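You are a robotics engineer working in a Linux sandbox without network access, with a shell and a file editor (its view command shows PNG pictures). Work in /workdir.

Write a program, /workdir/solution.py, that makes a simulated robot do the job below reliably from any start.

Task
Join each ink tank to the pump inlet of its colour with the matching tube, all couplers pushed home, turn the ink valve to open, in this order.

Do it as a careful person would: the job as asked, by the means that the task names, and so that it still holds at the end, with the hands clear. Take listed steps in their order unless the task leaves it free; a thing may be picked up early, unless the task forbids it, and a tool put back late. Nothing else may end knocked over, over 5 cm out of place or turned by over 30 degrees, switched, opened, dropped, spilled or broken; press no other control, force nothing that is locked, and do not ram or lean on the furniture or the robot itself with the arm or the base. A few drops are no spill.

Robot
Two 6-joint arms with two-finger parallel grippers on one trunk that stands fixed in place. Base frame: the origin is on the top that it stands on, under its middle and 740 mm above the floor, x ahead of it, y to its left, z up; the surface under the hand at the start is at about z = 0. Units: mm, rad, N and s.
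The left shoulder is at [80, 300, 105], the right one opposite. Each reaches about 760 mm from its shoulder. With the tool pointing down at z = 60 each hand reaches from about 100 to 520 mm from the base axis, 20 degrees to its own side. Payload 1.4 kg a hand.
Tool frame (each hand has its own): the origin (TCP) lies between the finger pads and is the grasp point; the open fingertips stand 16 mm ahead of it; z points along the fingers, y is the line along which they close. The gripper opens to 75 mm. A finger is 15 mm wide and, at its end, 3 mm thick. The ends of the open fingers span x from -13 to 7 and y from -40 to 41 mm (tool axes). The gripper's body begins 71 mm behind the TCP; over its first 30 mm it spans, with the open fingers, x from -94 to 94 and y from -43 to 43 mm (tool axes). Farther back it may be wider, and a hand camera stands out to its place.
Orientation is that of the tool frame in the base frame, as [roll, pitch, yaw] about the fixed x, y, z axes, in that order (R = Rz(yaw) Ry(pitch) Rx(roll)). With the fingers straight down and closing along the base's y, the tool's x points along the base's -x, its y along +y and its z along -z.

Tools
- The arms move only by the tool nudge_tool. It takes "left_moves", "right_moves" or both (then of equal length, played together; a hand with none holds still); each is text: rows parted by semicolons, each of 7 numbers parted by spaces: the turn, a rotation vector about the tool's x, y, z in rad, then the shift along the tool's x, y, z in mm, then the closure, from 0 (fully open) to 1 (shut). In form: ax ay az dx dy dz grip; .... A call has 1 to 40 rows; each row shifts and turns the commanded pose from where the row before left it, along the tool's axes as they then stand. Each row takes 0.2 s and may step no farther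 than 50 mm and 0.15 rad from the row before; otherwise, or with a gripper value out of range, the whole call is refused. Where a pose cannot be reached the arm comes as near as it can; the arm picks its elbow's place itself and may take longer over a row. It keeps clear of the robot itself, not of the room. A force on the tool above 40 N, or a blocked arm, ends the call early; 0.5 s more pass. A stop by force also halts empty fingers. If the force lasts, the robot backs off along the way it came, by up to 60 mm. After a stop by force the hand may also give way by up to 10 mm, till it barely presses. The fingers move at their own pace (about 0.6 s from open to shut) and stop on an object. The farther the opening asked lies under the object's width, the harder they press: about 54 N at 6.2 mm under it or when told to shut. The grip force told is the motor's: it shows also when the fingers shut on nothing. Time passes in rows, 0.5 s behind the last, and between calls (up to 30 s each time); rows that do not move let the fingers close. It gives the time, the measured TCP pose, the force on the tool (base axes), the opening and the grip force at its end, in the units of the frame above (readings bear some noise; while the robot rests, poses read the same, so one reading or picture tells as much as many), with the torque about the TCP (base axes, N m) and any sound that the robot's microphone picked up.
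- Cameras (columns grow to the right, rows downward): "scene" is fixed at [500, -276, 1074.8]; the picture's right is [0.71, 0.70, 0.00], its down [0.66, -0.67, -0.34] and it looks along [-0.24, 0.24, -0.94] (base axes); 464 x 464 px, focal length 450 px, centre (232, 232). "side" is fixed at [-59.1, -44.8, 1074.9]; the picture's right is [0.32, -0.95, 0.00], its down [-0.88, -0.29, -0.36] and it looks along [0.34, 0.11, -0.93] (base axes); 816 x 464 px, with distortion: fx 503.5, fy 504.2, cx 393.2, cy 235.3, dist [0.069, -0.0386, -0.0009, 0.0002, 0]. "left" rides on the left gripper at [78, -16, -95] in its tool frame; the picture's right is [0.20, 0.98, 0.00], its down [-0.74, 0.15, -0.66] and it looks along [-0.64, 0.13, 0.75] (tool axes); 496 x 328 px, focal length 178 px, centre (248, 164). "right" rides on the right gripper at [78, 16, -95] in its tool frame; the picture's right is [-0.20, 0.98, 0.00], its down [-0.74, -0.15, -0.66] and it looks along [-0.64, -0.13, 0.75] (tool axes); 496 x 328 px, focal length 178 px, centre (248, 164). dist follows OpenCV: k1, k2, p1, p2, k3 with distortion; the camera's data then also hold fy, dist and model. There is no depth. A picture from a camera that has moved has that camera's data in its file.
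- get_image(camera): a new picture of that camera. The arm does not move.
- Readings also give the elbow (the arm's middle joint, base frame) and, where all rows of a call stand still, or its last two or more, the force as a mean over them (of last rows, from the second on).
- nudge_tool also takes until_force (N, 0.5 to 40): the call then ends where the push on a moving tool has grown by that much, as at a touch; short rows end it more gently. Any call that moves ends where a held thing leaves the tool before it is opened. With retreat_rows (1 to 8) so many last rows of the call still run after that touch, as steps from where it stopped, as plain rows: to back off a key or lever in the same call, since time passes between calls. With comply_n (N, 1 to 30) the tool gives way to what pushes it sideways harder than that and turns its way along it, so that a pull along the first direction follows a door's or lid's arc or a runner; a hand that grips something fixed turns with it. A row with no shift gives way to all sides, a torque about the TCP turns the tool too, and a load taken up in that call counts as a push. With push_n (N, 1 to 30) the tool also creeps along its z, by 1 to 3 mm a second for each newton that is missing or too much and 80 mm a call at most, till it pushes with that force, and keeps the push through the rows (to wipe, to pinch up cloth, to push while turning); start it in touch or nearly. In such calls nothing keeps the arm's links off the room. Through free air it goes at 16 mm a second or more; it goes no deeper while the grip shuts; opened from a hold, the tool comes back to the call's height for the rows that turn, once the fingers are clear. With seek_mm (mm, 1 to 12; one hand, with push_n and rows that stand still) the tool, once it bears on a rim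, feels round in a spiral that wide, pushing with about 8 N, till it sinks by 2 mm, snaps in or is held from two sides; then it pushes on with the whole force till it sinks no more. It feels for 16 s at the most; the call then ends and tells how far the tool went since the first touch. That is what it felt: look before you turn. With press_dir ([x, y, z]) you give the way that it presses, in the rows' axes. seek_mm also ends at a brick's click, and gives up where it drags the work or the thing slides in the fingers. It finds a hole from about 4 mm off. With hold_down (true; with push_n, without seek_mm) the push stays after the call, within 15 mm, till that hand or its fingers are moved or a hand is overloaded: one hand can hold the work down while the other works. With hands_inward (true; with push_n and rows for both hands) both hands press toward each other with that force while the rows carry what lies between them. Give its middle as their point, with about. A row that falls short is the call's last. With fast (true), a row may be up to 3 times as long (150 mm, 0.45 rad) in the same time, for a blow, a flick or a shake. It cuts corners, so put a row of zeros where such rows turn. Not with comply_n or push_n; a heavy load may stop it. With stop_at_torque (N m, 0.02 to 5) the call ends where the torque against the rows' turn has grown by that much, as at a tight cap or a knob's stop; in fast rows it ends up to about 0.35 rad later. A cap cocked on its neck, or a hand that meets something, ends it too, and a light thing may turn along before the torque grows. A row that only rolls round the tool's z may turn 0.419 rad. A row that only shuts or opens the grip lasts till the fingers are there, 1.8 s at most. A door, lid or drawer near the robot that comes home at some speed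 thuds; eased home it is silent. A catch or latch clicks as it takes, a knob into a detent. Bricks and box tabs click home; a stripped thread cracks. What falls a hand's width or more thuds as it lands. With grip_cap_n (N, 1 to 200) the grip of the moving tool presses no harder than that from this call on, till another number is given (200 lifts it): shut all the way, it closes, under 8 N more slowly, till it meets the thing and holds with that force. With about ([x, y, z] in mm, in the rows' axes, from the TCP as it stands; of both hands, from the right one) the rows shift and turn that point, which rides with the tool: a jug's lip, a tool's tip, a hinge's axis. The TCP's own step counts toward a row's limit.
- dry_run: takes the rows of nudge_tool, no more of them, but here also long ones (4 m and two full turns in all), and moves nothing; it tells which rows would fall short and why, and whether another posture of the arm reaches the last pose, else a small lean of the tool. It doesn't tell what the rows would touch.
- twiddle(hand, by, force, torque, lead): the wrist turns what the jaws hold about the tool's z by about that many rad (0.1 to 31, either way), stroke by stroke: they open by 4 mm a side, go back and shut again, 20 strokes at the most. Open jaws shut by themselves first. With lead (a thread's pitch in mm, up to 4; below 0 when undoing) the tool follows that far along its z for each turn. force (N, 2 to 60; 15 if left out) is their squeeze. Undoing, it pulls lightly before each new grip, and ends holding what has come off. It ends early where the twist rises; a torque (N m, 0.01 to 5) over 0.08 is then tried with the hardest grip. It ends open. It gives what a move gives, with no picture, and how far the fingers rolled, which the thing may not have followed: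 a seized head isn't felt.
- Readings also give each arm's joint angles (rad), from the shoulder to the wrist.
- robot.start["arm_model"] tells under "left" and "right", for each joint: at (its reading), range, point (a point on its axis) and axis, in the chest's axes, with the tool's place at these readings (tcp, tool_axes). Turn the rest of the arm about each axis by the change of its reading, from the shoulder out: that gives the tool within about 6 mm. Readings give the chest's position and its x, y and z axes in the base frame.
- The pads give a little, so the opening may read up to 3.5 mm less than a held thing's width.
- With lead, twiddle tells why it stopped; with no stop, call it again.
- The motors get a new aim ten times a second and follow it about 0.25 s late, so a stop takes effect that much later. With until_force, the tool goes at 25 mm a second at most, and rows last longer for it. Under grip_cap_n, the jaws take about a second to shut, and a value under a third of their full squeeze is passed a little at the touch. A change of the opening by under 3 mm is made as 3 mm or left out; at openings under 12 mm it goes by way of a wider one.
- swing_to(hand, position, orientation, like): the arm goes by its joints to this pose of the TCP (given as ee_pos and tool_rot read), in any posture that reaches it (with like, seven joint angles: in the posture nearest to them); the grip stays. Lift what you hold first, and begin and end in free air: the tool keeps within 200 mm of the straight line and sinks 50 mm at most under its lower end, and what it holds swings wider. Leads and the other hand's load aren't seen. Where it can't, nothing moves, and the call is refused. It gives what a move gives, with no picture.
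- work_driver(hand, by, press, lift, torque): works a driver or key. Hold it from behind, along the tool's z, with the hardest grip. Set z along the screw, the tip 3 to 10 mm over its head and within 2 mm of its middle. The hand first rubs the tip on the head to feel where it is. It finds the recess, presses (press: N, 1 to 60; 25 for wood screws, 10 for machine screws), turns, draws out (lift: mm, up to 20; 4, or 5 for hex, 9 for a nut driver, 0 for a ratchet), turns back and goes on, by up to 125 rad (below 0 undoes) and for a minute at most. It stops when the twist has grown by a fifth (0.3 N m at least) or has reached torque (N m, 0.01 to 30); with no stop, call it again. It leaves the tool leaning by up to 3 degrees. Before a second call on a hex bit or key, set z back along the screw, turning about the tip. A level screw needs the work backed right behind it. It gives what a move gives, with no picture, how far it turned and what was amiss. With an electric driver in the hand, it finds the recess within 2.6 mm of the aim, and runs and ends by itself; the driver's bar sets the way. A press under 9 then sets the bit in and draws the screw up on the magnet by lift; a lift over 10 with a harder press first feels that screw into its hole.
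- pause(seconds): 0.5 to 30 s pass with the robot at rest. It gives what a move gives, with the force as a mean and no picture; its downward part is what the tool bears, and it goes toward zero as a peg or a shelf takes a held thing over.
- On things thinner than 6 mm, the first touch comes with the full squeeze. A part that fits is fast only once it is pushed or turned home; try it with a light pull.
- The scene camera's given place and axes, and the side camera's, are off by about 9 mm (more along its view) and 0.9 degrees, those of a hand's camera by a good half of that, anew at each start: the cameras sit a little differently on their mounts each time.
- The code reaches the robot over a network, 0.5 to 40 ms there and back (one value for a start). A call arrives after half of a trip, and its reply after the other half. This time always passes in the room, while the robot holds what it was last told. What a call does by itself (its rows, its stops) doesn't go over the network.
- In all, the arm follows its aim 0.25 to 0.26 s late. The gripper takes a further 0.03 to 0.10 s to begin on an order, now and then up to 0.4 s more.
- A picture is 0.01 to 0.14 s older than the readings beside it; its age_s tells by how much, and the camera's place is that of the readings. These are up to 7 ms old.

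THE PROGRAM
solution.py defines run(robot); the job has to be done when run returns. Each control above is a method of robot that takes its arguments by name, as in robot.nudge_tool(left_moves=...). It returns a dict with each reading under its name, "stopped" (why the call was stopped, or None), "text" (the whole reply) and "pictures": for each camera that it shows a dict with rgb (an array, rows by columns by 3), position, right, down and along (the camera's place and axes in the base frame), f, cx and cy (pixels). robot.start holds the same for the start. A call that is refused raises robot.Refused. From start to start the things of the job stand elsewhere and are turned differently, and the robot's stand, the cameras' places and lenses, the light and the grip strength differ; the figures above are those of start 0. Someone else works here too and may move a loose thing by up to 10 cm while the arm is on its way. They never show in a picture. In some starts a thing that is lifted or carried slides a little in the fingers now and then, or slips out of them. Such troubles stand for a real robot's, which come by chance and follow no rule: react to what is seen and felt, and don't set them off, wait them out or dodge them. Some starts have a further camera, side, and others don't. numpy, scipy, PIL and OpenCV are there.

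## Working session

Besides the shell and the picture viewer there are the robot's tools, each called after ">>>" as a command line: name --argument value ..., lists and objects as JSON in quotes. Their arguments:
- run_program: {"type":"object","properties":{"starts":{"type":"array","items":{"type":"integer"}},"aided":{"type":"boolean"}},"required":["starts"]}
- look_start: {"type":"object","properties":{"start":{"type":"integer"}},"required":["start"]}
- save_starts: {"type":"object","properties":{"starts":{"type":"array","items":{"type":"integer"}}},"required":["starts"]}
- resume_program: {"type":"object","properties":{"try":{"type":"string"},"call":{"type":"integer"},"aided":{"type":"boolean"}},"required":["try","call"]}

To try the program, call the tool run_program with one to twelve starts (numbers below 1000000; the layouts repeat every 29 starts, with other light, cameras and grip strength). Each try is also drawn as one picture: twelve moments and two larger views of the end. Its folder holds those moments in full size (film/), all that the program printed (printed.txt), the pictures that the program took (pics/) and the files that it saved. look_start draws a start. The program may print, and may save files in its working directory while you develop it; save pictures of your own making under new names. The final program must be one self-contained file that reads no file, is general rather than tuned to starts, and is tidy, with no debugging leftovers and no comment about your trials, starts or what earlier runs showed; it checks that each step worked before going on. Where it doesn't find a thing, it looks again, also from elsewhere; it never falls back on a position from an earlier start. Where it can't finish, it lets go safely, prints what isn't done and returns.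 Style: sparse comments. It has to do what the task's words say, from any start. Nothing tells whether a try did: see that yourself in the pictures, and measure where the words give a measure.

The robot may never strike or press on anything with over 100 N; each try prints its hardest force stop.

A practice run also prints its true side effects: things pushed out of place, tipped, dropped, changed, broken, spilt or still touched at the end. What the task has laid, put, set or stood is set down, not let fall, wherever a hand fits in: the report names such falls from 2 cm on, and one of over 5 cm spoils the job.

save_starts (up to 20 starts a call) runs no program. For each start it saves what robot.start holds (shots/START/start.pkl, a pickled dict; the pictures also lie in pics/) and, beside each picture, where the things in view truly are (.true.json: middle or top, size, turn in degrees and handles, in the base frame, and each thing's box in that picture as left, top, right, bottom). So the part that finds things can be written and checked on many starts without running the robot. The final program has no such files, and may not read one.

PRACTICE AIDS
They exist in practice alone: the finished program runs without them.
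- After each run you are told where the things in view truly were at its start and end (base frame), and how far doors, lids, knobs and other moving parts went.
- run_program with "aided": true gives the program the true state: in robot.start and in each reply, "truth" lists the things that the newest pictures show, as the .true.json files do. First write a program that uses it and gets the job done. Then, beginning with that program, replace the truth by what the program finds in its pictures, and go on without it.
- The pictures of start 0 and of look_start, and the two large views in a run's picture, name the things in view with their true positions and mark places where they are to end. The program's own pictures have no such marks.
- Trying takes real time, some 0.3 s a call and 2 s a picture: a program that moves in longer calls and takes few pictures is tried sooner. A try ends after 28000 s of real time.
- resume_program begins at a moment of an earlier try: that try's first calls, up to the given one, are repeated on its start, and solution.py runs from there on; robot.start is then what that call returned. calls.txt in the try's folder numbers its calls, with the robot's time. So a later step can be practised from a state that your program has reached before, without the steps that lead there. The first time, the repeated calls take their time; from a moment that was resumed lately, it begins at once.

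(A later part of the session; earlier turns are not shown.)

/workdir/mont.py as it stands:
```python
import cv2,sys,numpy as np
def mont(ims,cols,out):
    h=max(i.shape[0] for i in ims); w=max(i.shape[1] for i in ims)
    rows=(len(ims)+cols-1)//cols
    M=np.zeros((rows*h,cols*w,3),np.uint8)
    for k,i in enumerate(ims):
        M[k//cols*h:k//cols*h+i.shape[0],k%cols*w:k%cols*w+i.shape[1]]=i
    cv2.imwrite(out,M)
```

View /workdir/v/a.png

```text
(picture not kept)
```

```bash
cd /workdir; sed -n 1,250p src/c_coupler.py
```

```text
class Coupler:
    """Middle of the body, the axis from tail to nose, and the station along its tube."""

    def __init__(self, colour, centre, axis, quality=0.0):
        self.colour, self.centre, self.axis, self.quality = colour, np.asarray(centre, float), axis, quality
        self.sightings, self.station = [], 0.0

    @property
    def yaw(self):
        return np.arctan2(self.axis[1], self.axis[0])

    def at(self, along):
        return self.centre + np.multiply.outer(along, self.axis)

    def apart(self, other):
        return np.linalg.norm((self.centre - other.centre)[:2])

    def moved(self, t):
        return Coupler(self.colour, carry(t, self.centre), t[:3, :3] @ self.axis, self.quality)

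    def nudged(self, step):
        return Coupler(self.colour, self.centre + step[:3], rot(step[3:6]) @ self.axis)

    def outline(self, view, ends, count):
        """Offsets from the centre, and normals in the picture, along the silhouette of a round part."""
        side = unit(np.cross(self.axis, view.camera[:3, 1]))
        angles = np.arange(48) * np.pi / 24
        circle = np.outer(np.cos(angles), side) + np.outer(np.sin(angles), np.cross(side, self.axis))
        rims = np.vstack([along * self.axis + radius * circle for along, radius in ends])
        uv = view.project(self.centre + rims)
        hull = cv2.convexHull(uv.astype(np.float32), clockwise=False, returnPoints=False)[:, 0]
        hull = np.r_[hull, hull[0]]
        runs = np.diff(uv[hull], axis=0)
        marks = np.r_[0, np.cumsum(np.linalg.norm(runs, axis=1))]
        places = (np.arange(count) + 0.5) * marks[-1] / count
        offsets = np.stack([np.interp(places, marks, rims[hull, k]) for k in range(3)], -1)
        return offsets, unit(runs[np.searchsorted(marks, places) - 1][:, ::-1] * [1, -1]), uv[hull]


TABLE_LIMITS = (-340, -6, -620, 620)
BODY = ((-BODY_HALF, BODY_R), (BODY_HALF, BODY_R))
TAIL = ((TAIL_END, TAIL_R - 0.5), (-BODY_HALF, TAIL_R + 0.4))


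def probe(view, centres, axes):
    """A function that reads a likeness at places along and beside each of these couplers."""
    sight = unit(centres - view.camera[:3, 3])
    across = unit(np.cross(axes, sight))
    slant = (axes * sight).sum(-1, keepdims=True)
    bulge = np.minimum(4.5 * abs(slant) / np.sqrt(1 - slant ** 2), 25)[..., None]

    def mean(kind, alongs, sides, beyond=0):
        along, side = (np.ravel(g)[:, None] for g in np.meshgrid(alongs, sides))
        along = along + beyond * np.sign(along) * bulge
        uv = view.project(centres[:, None] + along * axes[:, None] + side * across[:, None])
        return (sample(view.map(kind), uv) * view.clear(uv, 0)).reshape(len(centres), len(sides), -1)

    return mean


def lying_score(view, colour, centres, axes):
    """How well a coupler of this colour, at each of these places, explains the picture."""
    mean = probe(view, centres, axes)
    body = mean(colour, (-11, -5, 0, 6, 12), (-5, 0, 5)).mean((1, 2))
    flanks = mean(colour, (-11, -4, 4, 11), (-10.5, 10.5)).mean((1, 2))
    ends = mean(colour, (-17.5, 17.5), (-6.5, 6.5), 1).mean((1, 2))
    tube = (mean(colour, (-27, -31, -35), (-1.5, 0, 1.5)).max(1) - mean(colour, (29, 33, 37), (0,))[:, 0]).mean(1)
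    tail = (mean("white", (-18, -20), (-1.5, 1.5)) - mean("white", (18, 20), (-1.5, 1.5), 0.5)).mean((1, 2))
    return body - 0.7 * flanks - 0.4 * ends + 0.2 * tube + 0.2 * tail


def best_lying(view, colour, centre, yaws, along, across):
    yaw, ahead, aside = (np.ravel(g) for g in np.meshgrid(yaws, along, across))
    axes = np.c_[np.cos(yaw), np.sin(yaw), 0 * yaw]
    centres = centre + ahead[:, None] * axes + aside[:, None] * np.cross(Z, axes)
    score = lying_score(view, colour, centres, axes)
    best = score.argmax()
    return Coupler(colour, centres[best], axes[best], score[best])


def fit_coupler(view, coupler, priors, reaches=(4, 2.5, 2)):
    """Fits the silhouettes of body and tail. The quality is the share of the body's that is seen."""
    colour = coupler.colour

    def body_edge(inner, outer):
        good = likeness(inner, colour) - likeness(outer, colour) > 0.45
        if colour == "black":
            good |= (likeness(inner, colour) > 0.5) & (outer[..., 2] > inner[..., 2] + 0.3)
        return good

    def tail_edge(inner, outer):
        return (likeness(inner, "neutral") > 0.5) & (likeness(outer, "white") < likeness(inner, "white") - 0.4)

    for reach in reaches:
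        offsets, normals, _ = coupler.outline(view, BODY, 64)
        tail_offsets, tail_normals, tail_hull = coupler.outline(view, TAIL, 24)
        uv, tail_uv = view.project(coupler.centre + offsets), view.project(coupler.centre + tail_offsets)
        hull = tail_hull.astype(np.float32)
        usable = np.array([cv2.pointPolygonTest(hull, tuple(map(float, p)), True) < -1 for p in uv])
        usable &= view.clear(uv)
        found, seen = view.edges(uv, normals, reach, body_edge, 2)
        found &= usable
        tail_found, tail_seen = view.edges(tail_uv, tail_normals, min(reach, 2.5), tail_edge, 1.5)
        tail_found &= (view.camera[:3, 3] - coupler.centre) @ coupler.axis > 0
        tail_found &= view.clear(tail_uv)
        offsets, normals, seen = (np.r_[a[found], b[tail_found]] for a, b in
                                  ((offsets, tail_offsets), (normals, tail_normals), (seen, tail_seen)))
        if len(offsets) < 12:
            return Coupler(colour, coupler.centre, coupler.axis)

        def misses(step):
            return ((view.project(coupler.centre + step[:3] + offsets @ rot(step[3:]).T) - seen) * normals).sum(1)

        def cost(step):
            return np.r_[softened(misses(step), reach / 4) / 0.6, priors(coupler.nudged(step)),
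                         100 * step[3:] @ coupler.axis]

        step = least_squares(cost, np.zeros(6), x_scale=[1] * 3 + [0.03] * 3, max_nfev=12).x
        close = abs(misses(step)) < 0.9
        coupler = coupler.nudged(step)
    coupler.quality = close[:found.sum()].sum() / max(usable.sum(), 40)
    return coupler


def on_table(coupler):
    return [(coupler.centre[2] - BODY_R) / 1.2, coupler.axis[2] / 0.04]


def lying_couplers(view, colour, limits):
    """The couplers of a colour that lie within limits (x0, x1, y0, y1) on the table."""
    x, y = np.arange(limits[0], limits[1], 1.5), np.arange(limits[2], limits[3], 1.5)
    grid = np.stack(np.meshgrid(x, y, BODY_R, indexing="ij"), -1)[:, :, 0]
    uv = view.project(grid)
    eye = view.camera[:3, 3]
    near = (np.linalg.norm(grid - eye, axis=-1) < 380) & ((grid - eye) @ view.camera[:3, 2] > 40)
    blobs = cv2.GaussianBlur(sample(view.map(colour), uv) * view.clear(uv, 0) * near, (0, 0), 3)
    blobs = blobs - 0.5 * cv2.GaussianBlur(blobs, (0, 0), 10)
    peaks = np.argwhere((blobs == cv2.dilate(blobs, np.ones((9, 9)))) & (blobs > 0.42))
    found = []
    for peak in sorted(map(tuple, peaks), key=lambda p: -blobs[p])[:10]:
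        rough = best_lying(view, colour, grid[peak], np.arange(24) * np.pi / 12, np.arange(-9, 10, 3), (-2, 0, 2))
        rough = best_lying(view, colour, rough.centre, rough.yaw + np.arange(-3, 4) * 0.06,
                           np.arange(-2, 3), (-1, 0, 1))
        if rough.quality < 0.6:
            continue
        coupler = fit_coupler(view, rough, on_table, (2.5, 2))
        if coupler.quality > 0.35 and coupler.axis @ rough.axis > 0.92 and coupler.apart(rough) < 10:
            coupler.quality *= rough.quality
            found.append(coupler)
    return distinct(found)


def distinct(couplers):
    kept = []
    for coupler in sorted(couplers, key=lambda c: -c.quality):
        if all(coupler.apart(other) > 14 for other in kept):
            kept.append(coupler)
    return kept


def fused(sightings, start):
    """One coupler from (eye, fit, error) sightings, each of which tells directions but hardly range."""
    eyes, errors = np.array([s[0] for s in sightings]), np.array([s[2] for s in sightings])[:, None]
    sights = unit(np.array([s[1].centre for s in sightings]) - eyes)
    normals = np.cross(sights, [s[1].axis for s in sightings])

    def cost(step):
        trial = start.nudged(step)
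        misses = np.c_[np.cross(trial.centre - eyes, sights), 40 * normals @ trial.axis] / errors
        return np.r_[softened(misses.ravel(), 2), softened(np.array(on_table(trial)), 1.2),
                     100 * step[3:] @ start.axis]

    coupler = start.nudged(least_squares(cost, np.zeros(6), x_scale=[1] * 3 + [0.03] * 3, max_nfev=15).x)
    coupler.sightings, coupler.quality = sightings, sum(s[1].quality for s in sightings)
    return coupler


def nose_first(views, coupler):
    """How much better the views fit the coupler as it is than turned end for end."""
    centres, both = np.tile(coupler.centre, (2, 1)), np.array([coupler.axis, -coupler.axis])
    leads = [-np.diff(lying_score(view, coupler.colour, centres, both))[0] for view in views]
    lead = np.average(leads, weights=[np.linalg.norm(view.camera[:3, 3] - coupler.centre) ** -2 for view in views])
    behind, ahead = (len(trace(views, Coupler(coupler.colour, coupler.centre, axis), 48)) for axis in both)
    return lead + 0.03 * (behind - ahead)


def find_couplers(views, colour):
    """The loose couplers of a colour that the views show, the surest first."""
    fits = [(view.camera[:3, 3], fit) for view in views for fit in lying_couplers(view, colour, TABLE_LIMITS)]
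    found = []
    for best in distinct([fit for _, fit in fits]):
        group = [(eye, fit, 0.6 + np.linalg.norm(fit.centre - eye) / 200) for eye, fit in fits
                 if fit.apart(best) < 14 and abs(fit.axis @ best.axis) > 0.9]
        coupler = fused(group, best)
        if coupler.quality > 0.6:
            coupler.axis = coupler.axis * (1 if nose_first(views, coupler) > 0 else -1)
            found.append(coupler)
    return distinct(found)


def refit(view, coupler):
    """The coupler as a closer view shows it, or None if it is not there."""
    def near(trial):
        return np.r_[(trial.centre - coupler.centre) / 3, (trial.axis - coupler.axis) / 0.05]

    fit = fit_coupler(view, coupler, near, (6, 4, 2.5, 2))
    note('   refit', cs(fit))  #dbg
    if fit.quality < 0.3:
        return None
    earlier = [(eye, seen, max(error, 1.2)) for eye, seen, error in coupler.sightings]
    return fused(earlier + [(view.camera[:3, 3], fit, 0.3)], fit)


def refit_piece(view, piece):
    """A length of tube as a closer view shows it, or None if it is not there."""
    turn, aside = (np.ravel(g) for g in np.meshgrid(np.arange(-0.3, 0.31, 0.1), np.arange(-24, 24.1)))
    centres, axes = piece.centre + np.outer(aside, np.cross(Z, piece.axis)), rot(np.outer(turn, Z)) @ piece.axis
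    mean, alongs = probe(view, centres, axes), np.arange(-9, 10, 3)
    score = mean(piece.colour, alongs, (-1.5, 0, 1.5)).mean((1, 2)) - mean(piece.colour, alongs, (-7, 7)).mean((1, 2))
    good = score - abs(aside) / 150 > (score - abs(aside) / 150).max() - 0.03
    if score.max() < 0.4:
        return None
    return Coupler(piece.colour, centres[good].mean(0), unit(axes[good].mean(0)), score.max())


def seated(colour, socket, depth=HOME_DEPTH):
    return Coupler(colour, socket_at(socket) + X * (depth - NOSE_END), X)


def standing_out(views, colour, socket):
    """How far the socket's coupler stands out from home, or None if none is seen in it."""
    home, outs, scores = seated(colour, socket), np.arange(-3, 10, 0.5), []
    for view in views:
        sight = home.at(-BODY_HALF) - view.camera[:3, 3]
        if np.linalg.norm(sight) > 290 or abs(unit(sight)[0]) > 0.8 or not view.clear(view.project(home.at(-outs - 16))).all():
            continue
        mean = probe(view, home.at(-outs), np.tile(X, (len(outs), 1)))
        body, shoulder = mean(colour, (-12, -9, -6), (-5.5, 0, 5.5)), mean(colour, (-16.5,), (-6.5, 6.5), 1)
        tail, around = mean("white", (-16, -18, -20), (-1.5, 1.5)), mean("white", (-11, -9, -25, -27), (-1.5, 1.5))
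        first, second = (body, shoulder) if colour == "white" else (tail, around)
        scores.append((first.mean((1, 2)) - second.mean((1, 2))) * (body.mean((1, 2)) > 0.6))
    scores = [score for score in scores if score.max() > 0.5]
    if not scores:
        return None
    score = np.mean(scores, 0)
    # A white body merges with its white tail, and so looks longer.
    return outs[score > score.max() - 0.1].mean() - 3 * (colour == "white")


def lever_bearing(view):
```

```bash
cd /workdir; sed -n 250,483p src/c_coupler.py
```

```text
def lever_bearing(view):
    """Where the valve's lever points from its hub, or None if that is not plain."""
    offsets = lattice(np.arange(-70, 31), np.arange(-70, 31), (0,))[:, :, 0]
    uv = view.project(HUB + offsets)
    clear, red = view.clear(uv), sample(view.tones, uv)[..., 0]
    if clear.mean() < 0.5:
        return None
    low, high = np.percentile(red[clear], (40, 97))
    mask = (clear & (red > (low + high) / 2)).astype(np.uint8)
    labels = cv2.connectedComponents(mask)[1]
    lever = labels == np.bincount(labels.ravel(), mask.ravel()).argmax()
    if high - low < 0.5 or not clear[cv2.dilate(lever.astype(np.uint8), np.ones((5, 5))) > 0].all():
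        return None
    points = offsets[lever]
    along = np.linalg.eigh(np.cov(points.T))[1][:, -1]
    along *= np.sign(along @ points.mean(0))
    for _ in range(3):
        ends = [points[abs(points @ along - radius) < 6] for radius in (22, 40)]
        if min(map(len, ends)) < 50:
            return None
        along = unit(ends[0].mean(0) + ends[1].mean(0))
    if unit(ends[1].mean(0) - ends[0].mean(0)) @ along < 0.985:
        return None
    return bearing_of(along)


def held_contour(eye, centres, axes, opening):
    """Edges of held couplers in the tool frame: points, tangents, and which of them show.

    In order: rear rim (24), foot of the tail (9), far rim (9), sides (6).
    """
    centres, axes = centres[:, None], axes[:, None]
    top = unit(np.cross(np.cross(axes, eye - centres), axes))
    side = np.cross(axes, top)

    def arc(along, radius, angles):
        cos, sin = np.cos(angles)[:, None], np.sin(angles)[:, None]
        return centres + along * axes + radius * (cos * top + sin * side), cos * side - sin * top

    height = ((eye - centres) * top).sum(-1, keepdims=True)
    graze = np.minimum(BODY_R / height, 1)
    flanks = [(centres + np.array([-7, 0, 7])[:, None] * axes + BODY_R * (graze * top + s * np.sqrt(1 - graze ** 2) * side),
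               axes.repeat(3, 1)) for s in (1, -1)]
    parts = [arc(-BODY_HALF, BODY_R, np.arange(24) * np.pi / 12), arc(-BODY_HALF, TAIL_R, np.linspace(-1.5, 1.5, 9)),
             arc(BODY_HALF, BODY_R, np.linspace(-1.1, 1.1, 9))] + flanks
    points, tangents = (np.concatenate([p[k] for p in parts], 1) for k in (0, 1))
    share = (FINGER_FRONT - eye[0]) / (points[..., :1] - eye[0])
    crossing = eye + share * (points - eye)
    shown = (share[..., 0] > 1) | (abs(crossing[..., 1]) < opening / 2 - 0.7) | (crossing[..., 2] > FINGERTIP[2])
    rim = (points - eye) * (((centres - eye) * axes).sum(-1, keepdims=True) - BODY_HALF) / ((points - eye) * axes).sum(-1, keepdims=True)
    apart = np.linalg.norm(eye + rim - centres + BODY_HALF * axes, axis=-1) > BODY_R + 1.2
    shown[:, :33] = True
    shown[:, 33:] &= apart[:, 33:]
    return points, tangents, shown


def fit_held(view, held, spread):
    """Finds the coupler between the fingers (tool frame), within about spread (mm, rad) of held."""
    eye, smooth = view.mount[:3, 3], cv2.GaussianBlur(view.rgb, (0, 0), 0.5)

    def pictured(centres, axes):
        points, tangents, shown = held_contour(eye, centres, axes, view.opening)
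        uv = view.project(points, view.mount)
        return uv, unit(view.project(points + 0.1 * tangents, view.mount) - uv)[..., ::-1] * [1, -1], shown

    def strength(centres, axes):
        uv, normals, shown = pictured(centres, axes)
        a, b = sample(smooth, uv + 0.7 * normals), sample(smooth, uv - 0.7 * normals)
        contrast = np.linalg.norm(a - b, axis=-1) / ((a + b).mean(-1) + 30)
        return contrast / (contrast + 0.12), shown

    up = np.cross(Y, held.axis)
    steps = np.stack(np.meshgrid(*(np.arange(-n, n + 0.01, d) for n, d in
                                   ((2.5 * spread[0], 2.0), (2, 0.5), (2.5 * spread[0], 0.5)))), -1).reshape(-1, 3)
    centres = held.centre * [1, 0, 1] + steps @ np.array([held.axis, Y, up])
    score = strength(centres, np.tile(held.axis, (len(steps), 1)))[0][:, :33].mean(1)
    rear = centres[np.argmax(score - 0.004 * (steps ** 2 / [spread[0] ** 2, 1, spread[0] ** 2]).sum(1))] - BODY_HALF * held.axis
    turns = np.arange(-3 * spread[1], 3 * spread[1], 0.008)
    axes = rot(np.outer(turns, Y)) @ held.axis
    score, shown = (part[:, 33:] for part in strength(rear + BODY_HALF * axes, axes))
    axis = axes[np.argmax((score * shown).sum(1) / (shown.sum(1) + 1) - 0.01 * (turns / spread[1]) ** 2)]
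    found = Coupler(held.colour, rear + BODY_HALF * axis, axis)

    for reach in (1.5, 1.0):
        uv, normals, shown = (part[0] for part in pictured(found.centre[None], found.axis[None]))
        good, seen = view.edges(uv, normals, reach, lambda inner, outer: 1, 1.5)
        good &= shown

        def misses(step):
            trial = found.nudged(step)
            return ((pictured(trial.centre[None], trial.axis[None])[0][0] - seen) * normals).sum(1)

        def cost(step):
            trial = found.nudged(step)
            return np.r_[softened(misses(step)[good], 0.4) / 0.4, trial.centre[1], trial.axis[1] / 0.012,
                         (trial.centre - held.centre) / spread[0], (trial.axis - held.axis) / spread[1], 100 * step[3:] @ found.axis]

        step = least_squares(cost, np.zeros(6), x_scale=[1] * 3 + [0.03] * 3, max_nfev=10).x
        close = good & (abs(misses(step)) < 0.6)
        found = found.nudged(step)
    found.quality = close.sum() / shown.sum()
    return found


STRIDE = 8.0
BENDS = np.array([(r * np.cos(a), r * np.sin(a)) for r, n in ((0, 1), (0.13, 6), (0.28, 8), (0.45, 8))
                  for a in np.arange(n) * 2 * np.pi / n])


def support(views, colour, points):
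    """From -1 to 1: how well the views agree that a tube of this colour passes each point."""
    votes, weights = 0, 1.0
    for view in views:
        near = np.clip((420 - np.linalg.norm(points - view.camera[:3, 3], axis=-1)) / 200, 0, 1)
        if near.any():
            uv = view.project(points)
            weight = near * view.clear(uv)
            votes, weights = votes + weight * (2 * sample(view.ridges(colour), uv) - 1), weights + weight
    return votes / weights + np.zeros(points.shape[:-1])


def trace(views, coupler, length):
    """Follows the tube from a coupler's tail by a beam search, as far as it is seen."""
    paths, ways, scores = coupler.at(np.array([[TAIL_END]])), -coupler.axis[None], np.zeros(1)
    weight = 1 / 200 if coupler.centre[2] > SOCKET_Z / 2 else 1 / 50
    for _ in range(int(length / STRIDE)):
        aside = unit(np.cross(ways, Z))
        ends = paths[:, -1:] + STRIDE * unit(ways[:, None] + BENDS @ np.stack([aside, np.cross(aside, ways)], 1))
        ends[..., 2] = np.maximum(ends[..., 2], TUBE_R)
        strain = 2 * (BENDS ** 2).sum(1) + weight * (ends[..., 2] - TUBE_R) + np.maximum(ends[..., 2] - 55, 0) / 40
        gains = scores[:, None] + support(views, coupler.colour, ends) - strain
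        order = np.argsort(-gains.ravel())
        cells = np.round(ends.reshape(-1, 3)[order] / 2.5) @ (1, 1e3, 1e6)
        parent, bend = np.divmod(order[np.sort(np.unique(cells, return_index=True)[1])[:120]], len(BENDS))
        ways, scores = unit(ends[parent, bend] - paths[parent, -1]), gains[parent, bend]
        paths = np.concatenate([paths[parent], ends[parent, bend, None]], 1)
    sure = np.cumsum(support(views, coupler.colour, paths[0, 1:]) - 0.15)
    return paths[0, :np.argmax(np.r_[0, sure]) + 1]


def is_plugged(views, colour, socket):
    return len(trace(views, seated(colour, socket), 40)) > 1


def last_way(coupler, run):
    """The level direction in which a run from this coupler ends."""
    return unit((run[-1] - np.r_[[coupler.centre], run][-4:][0]) * [1, 1, 0])


def bridge(ends, runs):
    """A bow that fills the unseen stretch between the runs from a tube's two ends."""
    missing = TUBE_LENGTH - STRIDE * (sum(map(len, runs)) - 2)
    (a, way_a), (b, way_b) = ((run[-1], last_way(end, run)) for end, run in zip(ends, runs))
    t = np.linspace(0, 1, 24)[:, None]
    bows = [(1 - t) ** 3 * a + 3 * t * (1 - t) * ((1 - t) * (a + h * way_a) + t * (b + h * way_b)) + t ** 3 * b
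            for h in np.linspace(0, missing, 30)]
    return min(bows, key=lambda bow: abs(np.linalg.norm(np.diff(bow, axis=0), axis=1).sum() - missing))


class Tube:
    """A tube's two couplers, plugged ones first, and its line from one to the other. An unseen coupler is guessed."""

    def __init__(self, views, plugged, loose):
        self.plugged, self.loose, self.ends = plugged, loose, plugged + loose
        self.colour = self.ends[0].colour
        runs = [trace(views, end, TUBE_LENGTH / len(self.ends)) for end in self.ends]
        if len(runs) == 2:
            short, long = np.argsort([len(run) for run in runs])
            if len(runs[short]) + 3 < len(runs[long]):
                runs[long] = trace(views, self.ends[long], TUBE_LENGTH - STRIDE * (len(runs[short]) + 1))
            line, length = np.r_[runs[0], bridge(self.ends, runs), runs[1][::-1]], TUBE_LENGTH
        else:
            line, length, way = runs[0], STRIDE * (len(runs[0]) - 1), last_way(self.ends[0], runs[0])
            self.ends.append(Coupler(self.colour, line[-1] * [1, 1, 0] - TAIL_END * way + BODY_R * Z, way))
        self.stations = np.linspace(0, length, int(length / 4) + 1)
        self.line = resampled(line, len(self.stations))
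        self.ends[1].station = TUBE_LENGTH

    def pieces(self):
        """Short lengths of the tube that lie on or near the table."""
        for k in range(5, len(self.line) - 5, 4):
            if self.line[k, 2] < 22:
                piece = Coupler(self.colour, self.line[k], unit((self.line[k + 2] - self.line[k - 2]) * [1, 1, 0]))
                piece.centre, piece.station = np.r_[piece.centre[:2], max(TUBE_R, piece.centre[2] - 6)], self.stations[k]
                yield piece


class Scene:
    """The tubes as a set of views shows them, and as balls that are in the hand's way."""

    def __init__(self, views, panel):
        self.tubes, balls = [], [np.zeros((0, 7))]
        for number, colour in enumerate(COLOURS):
            plugged = [seated(colour, i) for i in panel.sockets(colour) if i in panel.plugged]
            loose = find_couplers(views, colour)[:2 - len(plugged)] if len(plugged) < 2 else []
            if plugged + loose:
                tube = Tube(views, plugged, loose)
                self.tubes.append(tube)
                parts = [(end.at(np.arange(-9.0, 10, 4.5)), BODY_R, end.station) for end in tube.ends]
                for points, *facts in parts + [(tube.line, TUBE_R, tube.stations)]:
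                    balls.append(np.column_stack([points, *np.broadcast_arrays(*facts, number, len(plugged), points[:, 0])[:4]]))
        balls = np.vstack(balls)
        self.points, (self.radii, self.stations, self.numbers, self.anchors) = balls[:, :3], balls[:, 3:].T

    def near(self, part, reach=np.inf):
        """Marks the balls of a coupler's or piece's own tube, up to so far along it."""
        return (self.numbers == COLOURS.index(part.colour)) & (abs(self.stations - part.station) < reach)

    def obstruction(self, tool, skip):
        """How far above this pose the hand, coming down, would be held up by what is not skipped."""
        hand = carry(tool, HAND)
        hand = hand[hand[:, 2] < 75]
        near = ~skip & np.all((self.points > hand.min(0) - 9) & (self.points < hand.max(0) + 9) | (Z > 0), 1)
        points, radii = self.points[near], self.radii[near, None]
        rise = np.sqrt(np.clip((radii + 1) ** 2 - flat_gaps(points, hand) ** 2, 0, radii ** 2))
        return np.max((points[:, 2:] + rise - hand[:, 2])[rise > 0], initial=0)

    def pinning(self, coupler):
        """2 if lifting the coupler may hook a plugged tube, 1 if it would lift some other tube, else 0."""
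        others = ~self.near(coupler)
        close = others & (flat_gaps(self.points, coupler.at(np.arange(-30.0, 29, 4))).min(1) < 12)
        return 2 if self.anchors[close].any() else int((self.points[close, 2] > 9).any())

    def fenced(self, piece, goals):
        """Which of the straight ways from a piece to these goals cross another tube that is plugged."""
        fence = np.r_[self.points[~self.near(piece) & (self.anchors > 0)], [1e4 * X]]
        gaps = [flat_gaps(places, fence).min(1) for places in np.linspace(piece.centre + 0 * goals, goals, 25)]
        return np.min(gaps, 0) < np.clip(gaps[0] - 1, 8, 14)

    def crowding(self, coupler, skip):
        """About the number of tubes that pass close by or over a coupler, or each of an array of them."""
        marks = coupler.at(np.array([-22.0, -8, 6]))
        gaps = flat_gaps(marks, self.points[~skip]).reshape(*marks.shape[:-1], (~skip).sum()).min(0)
        return np.exp(-(gaps / 24) ** 2).sum(-1) / 10
```

```bash
cd /workdir; cat src/b_view.py | sed -n 1,130p; cat build.sh; ls; cat dbg.py 2>/dev/null | head -70
```

```text
def sample(image, uv):
    flat = np.asarray(uv, np.float32).reshape(-1, 2)
    grid = np.zeros((len(flat) // 1024 + 1, 1024, 2), np.float32)
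    grid.reshape(-1, 2)[:len(flat)] = np.clip(flat, -9999, 9999)
    values = cv2.remap(image, grid, None, cv2.INTER_LINEAR, borderMode=cv2.BORDER_REPLICATE)
    return values.reshape(-1, *image.shape[2:])[:len(flat)].reshape(uv.shape[:-1] + image.shape[2:])


def above(value, limit, width):
    return np.clip(0.5 + (value - limit) / width, 0, 1)


def likeness(tone, kind):
    """How much (0 to 1) tones look like a kind of surface; see View.tone."""
    red, blue, light = np.moveaxis(tone, -1, 0)
    if kind == "cyan":
        return above(-red, 0.2, 0.16) * above(blue, 0.11, 0.08)
    if kind == "magenta":
        return above(red, 0.52, 0.24) * above(blue, 0.17, 0.14)
    if kind == "yellow":
        return above(-blue, 0.3, 0.2) * above(red, 0.05, 0.1) * above(-red, -0.6, 0.2)
    if kind == "green":
        return above(-blue, 0.13, 0.1) * above(-red, 0.03, 0.1)
    if kind == "red":
        return above(red, 0.6, 0.3) * above(-blue, -0.13, 0.12)
    if kind == "face":
        return (above(-abs(red - 0.1), -0.16, 0.06) * above(-abs(blue - 0.11), -0.1, 0.04)
                * above(-light, 0.2, 0.1))
    if kind == "black":
        return above(-abs(red - 0.15), -0.25, 0.08) * above(-abs(blue), -0.15, 0.08) * above(-light, 0.6, 0.3)
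    neutral = above(-abs(red - 0.21), -0.15, 0.08) * above(-abs(blue), -0.14, 0.08)
    if kind == "white":
        return neutral * above(light, -0.45, 0.3)
    return neutral


class View:
    """One hand-camera picture, with the camera's pose in the panel frame."""

    def __init__(self, picture, camera, mount, opening):
        self.rgb = picture["rgb"].astype(np.float32)
        self.focal = picture["f"]
        self.centre = np.array([picture["cx"], picture["cy"]]) - 0.5
        self.size = np.array(self.rgb.shape[1::-1])
        self.camera, self.mount, self.opening = camera, mount, opening
        self.hand = self.hand_mask()
        self.table = self.table_colour()
        self.tones = self.tone(cv2.GaussianBlur(self.rgb, (0, 0), 0.6))
        self.maps = {}

    @property
    def tool(self):
        return self.camera @ inv(self.mount)

    def project(self, points, camera=None):
        camera = self.camera if camera is None else camera
        local = (points - camera[:3, 3]) @ camera[:3, :3]
        return local[..., :2] / np.maximum(local[..., 2:], 1) * self.focal + self.centre

    def rays(self, uv, camera=None):
        camera = self.camera if camera is None else camera
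        flat = (np.asarray(uv, float) - self.centre) / self.focal
        return np.concatenate([flat, np.ones_like(flat[..., :1])], -1) @ camera[:3, :3].T

    def inside(self, uv, border=3):
        return np.all((uv > border) & (uv < self.size - 1 - border), -1)

    def clear(self, uv, border=3):
        return self.inside(uv, border) & (sample(self.hand, uv) < 0.5)

    def hand_mask(self):
        mask = np.zeros(self.rgb.shape[:2], np.uint8)
        fingers = [(FINGER + Y * self.opening / 2) * [1, side, 1] for side in (1, -1)]
        for part in fingers + [GRIPPER_BODY]:
            outline = cv2.convexHull(self.project(part, self.mount).round().astype(np.int32))
            cv2.fillConvexPoly(mask, outline, 1)
        return cv2.dilate(mask, np.ones((3, 3))).astype(np.float32)

    def table_colour(self):
        uv = np.stack(np.meshgrid(*(np.arange(2, n, 4) for n in self.size)), -1)
        rays, eye = self.rays(uv), self.camera[:3, 3]
        reach = -eye[2] / np.minimum(rays[..., 2], -1e-3)
        spot = eye + rays * reach[..., None]
        on_table = (abs(spot[..., 0] + 200) < 185) & (abs(spot[..., 1]) < 480) & self.clear(uv)
        pixels = self.rgb[uv[..., 1], uv[..., 0]]
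        return np.median(pixels[on_table] if on_table.sum() > 50 else pixels[:15].reshape(-1, 3), 0)

    def tone(self, rgb):
        """Log red/green, log blue/green and log green, each relative to the table top."""
        r, g, b = np.moveaxis(np.log((rgb + 8) / (self.table + 8)), -1, 0)
        return np.stack([r - g, b - g, g], -1)

    def map(self, kind):
        if kind not in self.maps:
            self.maps[kind] = likeness(self.tones, kind).astype(np.float32)
        return self.maps[kind]

    def ridges(self, colour):
        """The colour's map, with broad patches played down."""
        if (colour,) not in self.maps:
            fine = cv2.GaussianBlur(self.map(colour), (0, 0), 0.8)
            self.maps[colour,] = np.clip(1.4 * fine - 0.9 * cv2.blur(fine, (25, 25)), 0, 1)
        return self.maps[colour,]

    def edges(self, uv, normals, reach, fits, gap=2.5):
        """Looks along each normal for the sharpest edge whose inner and outer tones fit."""
        w = int(gap * 2)
        steps = np.arange(-reach - gap, reach + gap + 0.01, 0.5)
        line = sample(self.rgb, uv[:, None] + normals[:, None] * steps[:, None])
        tones, n = self.tone(line), len(steps)
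        ahead, behind = line[:, w + 2:n - w + 2], line[:, w - 2:n - w - 2]
        visible = np.linalg.norm(np.sqrt(ahead + 8) - np.sqrt(behind + 8), axis=-1) > 0.6
        slope = np.linalg.norm((ahead / 255) ** 2.2 - (behind / 255) ** 2.2, axis=-1)
        score = slope * visible * fits(tones[:, :-2 * w], tones[:, 2 * w:])
        rows, best = np.arange(len(uv)), np.clip(score.argmax(1), 1, score.shape[1] - 2)
        before, peak, after = (slope[rows, best + k] for k in (-1, 0, 1))
        found = (score[rows, best] > 0) & (peak >= before) & (peak >= after)
        offset = steps[w + best] + 0.25 * (before - after) / np.minimum(before - 2 * peak + after, -1e-9)
        return found, uv + normals * offset[:, None]


def find_mount(views, nominal):
    """Places the camera on the gripper from where the open fingertips show."""
    light = np.sort([(v.rgb.mean(2) / v.table.mean()) ** 2.2 for v in views], 0)[-1].astype(np.float32)
    view, rays = views[0], []
    spread = view.opening + 2 * FINGERTIP[1]
    along, across = np.meshgrid(np.arange(-30, 22, 0.25), np.arange(-22, 22, 0.25), indexing="ij")
    for side in (-1, 1):
        tip = np.array([FINGERTIP[0], side * spread / 2, FINGERTIP[2]])
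        uv = view.project(tip, nominal)
#!/bin/bash
# build.sh [final | experiment.py]
cd /workdir
if [ "$1" = final ]; then cat src/*.py | grep -v '#dbg$' > solution.py; else cat src/*.py dev.py $1 > solution.py; fi
python3 -m py_compile solution.py && wc -l solution.py
__pycache__
ba.pkl
ba.py
ba2.py
boot.py
boot2.py
boot3.pkl
boot3.py
build.sh
cs.py
dev.py
e1.py
e2.py
e3.py
e4.py
e5.py
e6.py
e7.py
e8.py
e9.py
ed1.py
ed2.py
ex1.py
ex2.py
ex3.py
ex4.py
ex5.py
exlib.py
fr.py
gm.py
gm2.py
kin.py
mkres.py
mock.py
mont.py
p1.py
pics
pl.py
plot.py
reg.py
rep.sh
res.py
rm.py
runs
sc.py
sc2.py
sc3.py
shots
show.py
solution.py
src
src_v1
src_v2
src_v3
src_v4
src_v5
src_v6
st.py
st1.py
start0
sub.py
t1.py
t2.pkl
t2.py
t3.py
t4.py
t5.py
t6.py
tips.py
tr.py
trk.py
v
x1.py
x2.py
x3.py
x4.py
x5.py
```

```bash
cd /workdir; sed -n 272,303p runs/030_start4/out.txt | cut -c1-170; python3 show.py 030_start4 "[532,534,539,541,558,560,565,582,584,591,594,598]" None 1
```

```text
[530] STEP plug right magenta [-170.   207.6    7.9] yaw 81 pit 0.2 q 2.71 to 180.0 [0.7 0. ] magenta [-75.   20.    7.5] yaw -40 pit 0.0 q 0.00 None t 676.7
[532]    refit magenta [-168.2  209.9    6.2] yaw 82 pit -0.2 q 0.87
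[532]   pre 45 magenta [-169.1  207.2    7.6] yaw 81 pit 0.2 q 3.59 [-1.2  1.7  3. ]
[534]    refit magenta [-168.2  209.2    7.1] yaw 82 pit 0.1 q 0.84
[534]   pre 20 magenta [-168.9  207.2    7.8] yaw 81 pit 0.1 q 4.43 [-0.7  0.2  2.8]
[535]   at [0.6 0.6 1.3 0.4 0.  0. ] [0.3, -0.5, 0.1]
[536]   closed 13.4 magenta [-3.8 -0.1 15.5] yaw -180 pit 42.4 q 4.43
[539]   held magenta [-3.8 -0.  15.5] yaw -180 pit 42.4 q 0.00 -> magenta [-4.9  1.5 16.7] yaw -180 pit 43.0 q 0.22 13.2
[541]   held magenta [-3.8 -0.  15.5] yaw -180 pit 42.4 q 0.00 -> magenta [-5.8  1.6 17.2] yaw -180 pit 40.3 q 0.22 13.2
[545] TROUBLE the magenta coupler does not sit well in the fingers
[554]  option magenta [-155.1  216.6    8.2] yaw 56 pit 1.3 q 4.16 to 180.0 cost -988 pin 0 []
[556] STEP plug right magenta [-155.1  216.6    8.2] yaw 56 pit 1.3 q 4.16 to 180.0 [0.7 0. ] magenta [-75.   20.    7.5] yaw -40 pit 0.0 q 0.00 None t 721.0
[558]    refit magenta [-154.5  218.1   11.8] yaw 57 pit 7.8 q 0.85
[558]   pre 45 magenta [-156.2  216.1   13. ] yaw 59 pit 14.4 q 5.02 [ 3.1 -2.   2.2]
[560]    refit magenta [-154.3  218.    11.4] yaw 59 pit 16.1 q 0.93
[560]   pre 20 magenta [-155.9  216.2   12.2] yaw 58 pit 14.3 q 5.95 [ 0.9 -0.8  1.9]
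[561]   at [ 0.6  1.1  1.1  0.  -0.1  0. ] [0.5, -0.3, 0.0]
[562]   closed 13.4 magenta [-4.3  0.3 13.9] yaw 180 pit 27.9 q 5.95
[565]   held magenta [-4.3  0.  13.9] yaw 180 pit 27.9 q 0.00 -> magenta [-5.  -0.2 15.5] yaw -180 pit 24.4 q 0.87 13.4
[569] TROUBLE the hand would touch a tank
[578]  option magenta [-152.3  214.6    8.5] yaw 51 pit 1.4 q 3.77 to 180.0 cost -977 pin 0 []
[580] STEP plug right magenta [-152.3  214.6    8.5] yaw 51 pit 1.4 q 3.77 to 180.0 [0.5 0. ] magenta [-75.   20.    7.5] yaw -40 pit 0.0 q 0.00 REST magenta [-165.   210
[582]    refit magenta [-151.8  215.8   11.1] yaw 52 pit 5.0 q 0.93
[582]   pre 45 magenta [-153.3  214.5   12.7] yaw 52 pit 1.4 q 4.70 [-1.3  1.7  4.8]
[584]    refit magenta [-152.5  215.3   11.4] yaw 52 pit 6.4 q 0.93
[584]   pre 20 magenta [-153.2  214.6   12.2] yaw 51 pit 1.6 q 5.62 [-0.7  0.7  4.3]
[585]   at [ 1.3  1.5  1.3  0.4 -0.2  0.1] [0.3, 0.2, 1.5]
[586]   at [ 0.8  0.3 -0.7  0.3 -0.2 -0. ] [0.1, 1.5, -0.3]
[587]   closed 13.7 magenta [-4.5  0.3 13. ] yaw 180 pit 24.6 q 5.62
[593]   at [-0.4 -0.  -0.2  0.   0.2  0.1] [1.6, 1.6, -1.0]
[595]   closed 13.7 magenta [-4.9 -0.2 15. ] yaw 180 pit 42.0 q 0.00
[598]   held magenta [-4.9 -0.  15. ] yaw 180 pit 42.0 q 0.00 -> magenta [-5.7 -0.3 15.6] yaw 180 pit 39.5 q 0.61 13.7
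```

View /workdir/v/a.png

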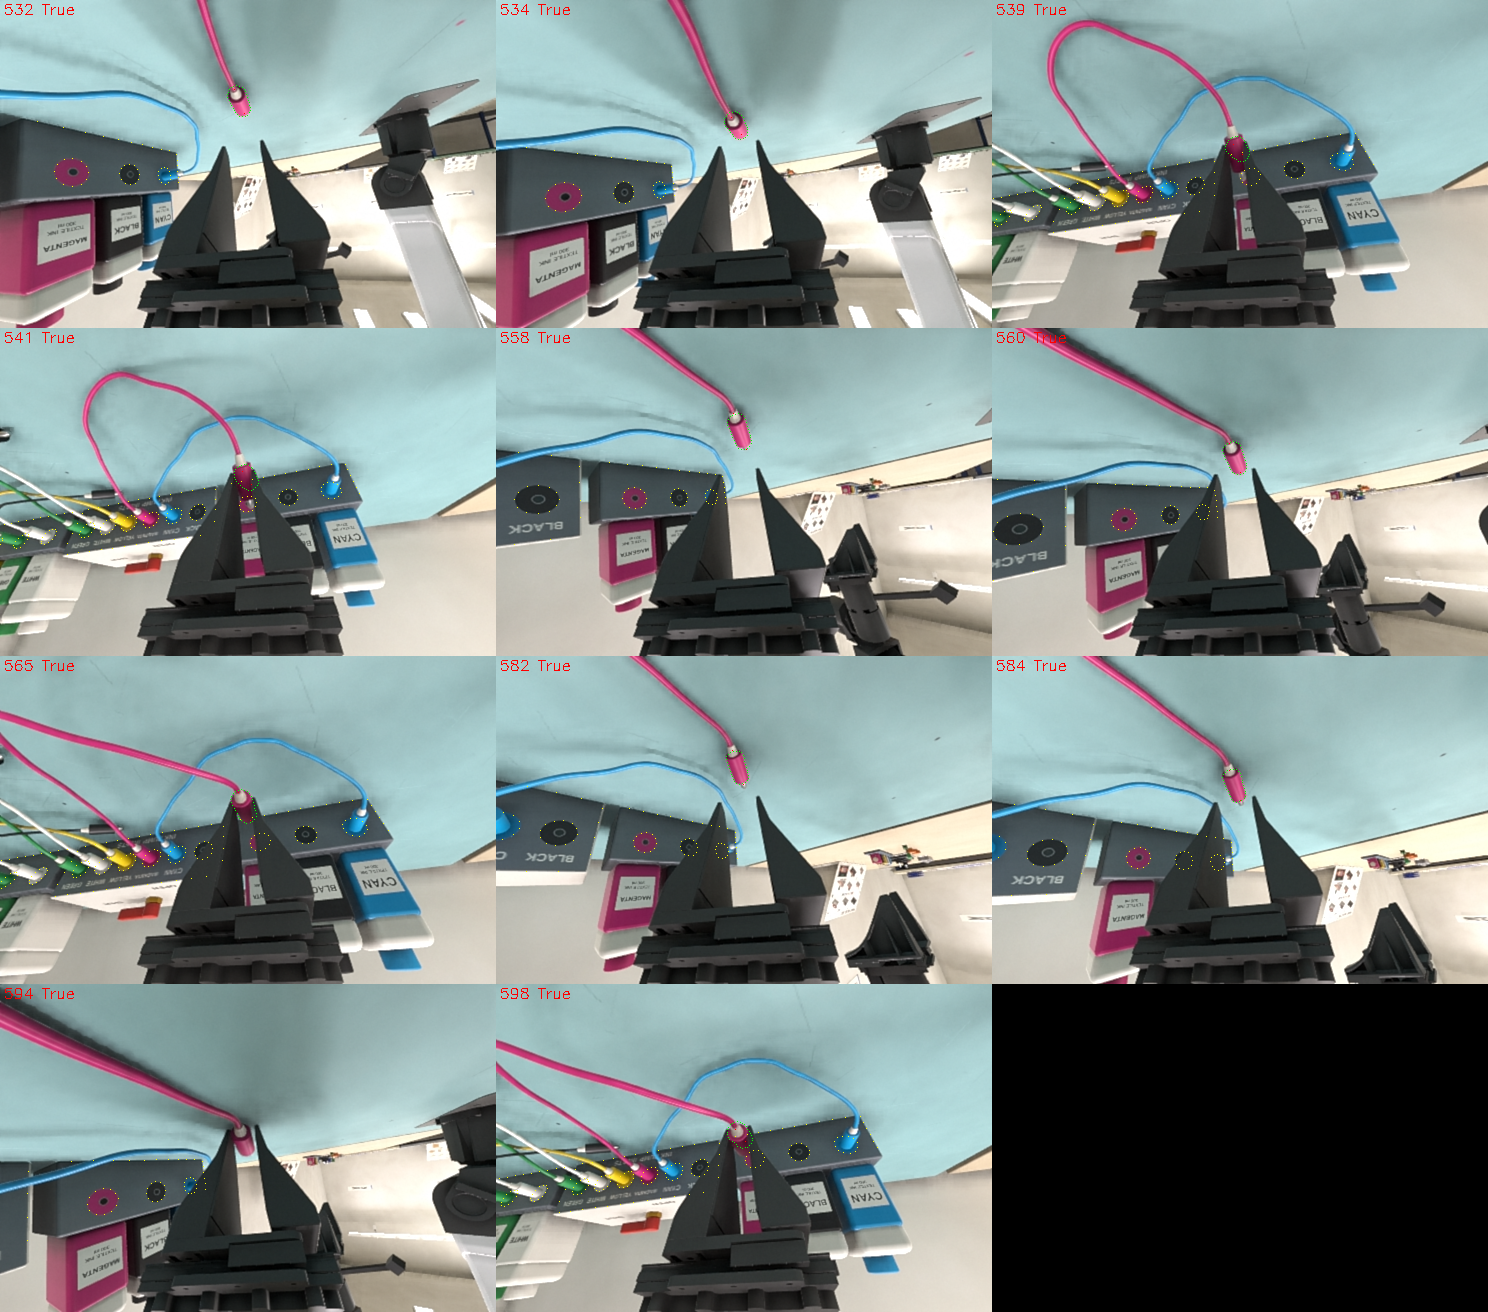

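```bash
cd /workdir; for s in 4 9 10 11 13 8; do echo == $s; grep "held \|TROUBLE\|STEP plug" runs/030_start$s/out.txt | grep -B7 "TROUBLE" | grep -v "^--" | awk '/held/{printf "%s held %s %s->%s q%s | ", $1,$3,$(NF-14),$(NF-3),$(NF-1)} /TROUBLE/{print $0} /STEP/{printf "\n%s %s %s %s: ", $1,$3,$4,$5}' | cut -c1-330 | grep TROUBLE | grep -v magenta; done
```

```text
== 4
[194] plug right green: [203] held green 41.2->43.1 q0.78 | [216] held green 43.1->43.1 q0.81 | [231] held green 43.1->43.3 q0.84 | [248] TROUBLE the green coupler does not go in
== 9
[196] plug right white: [206] held white q->35.6 q0.54 | [246] held white q->35.7 q0.50 | [286] held white q->37.7 q0.55 | [328] TROUBLE the white coupler does not go in
[744] plug right green: [762] held green 42.4->40.0 q0.51 | [811] held green 40.0->35.2 q0.68 | [815] TROUBLE the hand would touch a tank
== 10
[115] plug right green: [124] held green 42.2->44.6 q0.73 | [140] held green 44.6->43.7 q0.86 | [156] held green 43.7->42.1 q0.86 | [174] TROUBLE the green coupler does not go in
[495] plug right green: [504] held green 42.2->44.8 q0.86 | [519] held green 44.8->43.6 q0.86 | [534] held green 43.6->42.1 q0.86 | [552] TROUBLE the green coupler does not go in
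[835] plug left green: [853] TROUBLE the left hand does not hold the coupler
[884] TROUBLE the left hand holds more than the tube
== 11
[540] plug right white: [549] held white 36.5->32.4 q0.80 | [656] held stopped left->False q-1.7 | [658] held the hand):->now qmeasured | [658] TROUBLE the left arm was stopped: stopped in row 5 (left hand): the held thing left the tool; the commanded pose is now the measured one
[949] plug left black: [966] held black 42.0->47.2 q0.58 | [1019] TROUBLE the yellow coupler slid off its socket
== 13
[189] plug right white: [198] held white 35.6->37.8 q0.19 | [200] held white 35.6->35.3 q0.32 | [204] TROUBLE the white coupler does not sit well in the fingers
[213] plug right white: [222] held white 36.4->42.0 q0.36 | [224] held white 36.4->37.1 q0.35 | [255] TROUBLE the white coupler slid off its socket
[673] plug left cyan: [691] held cyan q->34.5 q0.42 | [693] held cyan 36.3->37.3 q0.35 | [733] held cyan 34.5->33.1 q0.42 | [735] held cyan q->33.4 q0.43 | [775] held cyan 33.4->34.3 q0.34 | [777] held cyan 33.4->31.7 q0.39 | [819] TROUBLE the cyan coupler does not go in
[854] TROUBLE the cyan tube is not where it was seen
== 8
[57] TROUBLE the left hand holds more than the tube
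[675] plug left cyan: [684] held cyan 36.2->35.1 q0.76 | [735] TROUBLE the right hand holds more than the tube
[767] TROUBLE the right hand holds more than the tube
[799] TROUBLE the right hand holds more than the tube
[831] TROUBLE the right hand holds more than the tube
[863] TROUBLE the right hand holds more than the tube
[895] TROUBLE the right hand holds more than the tube
```

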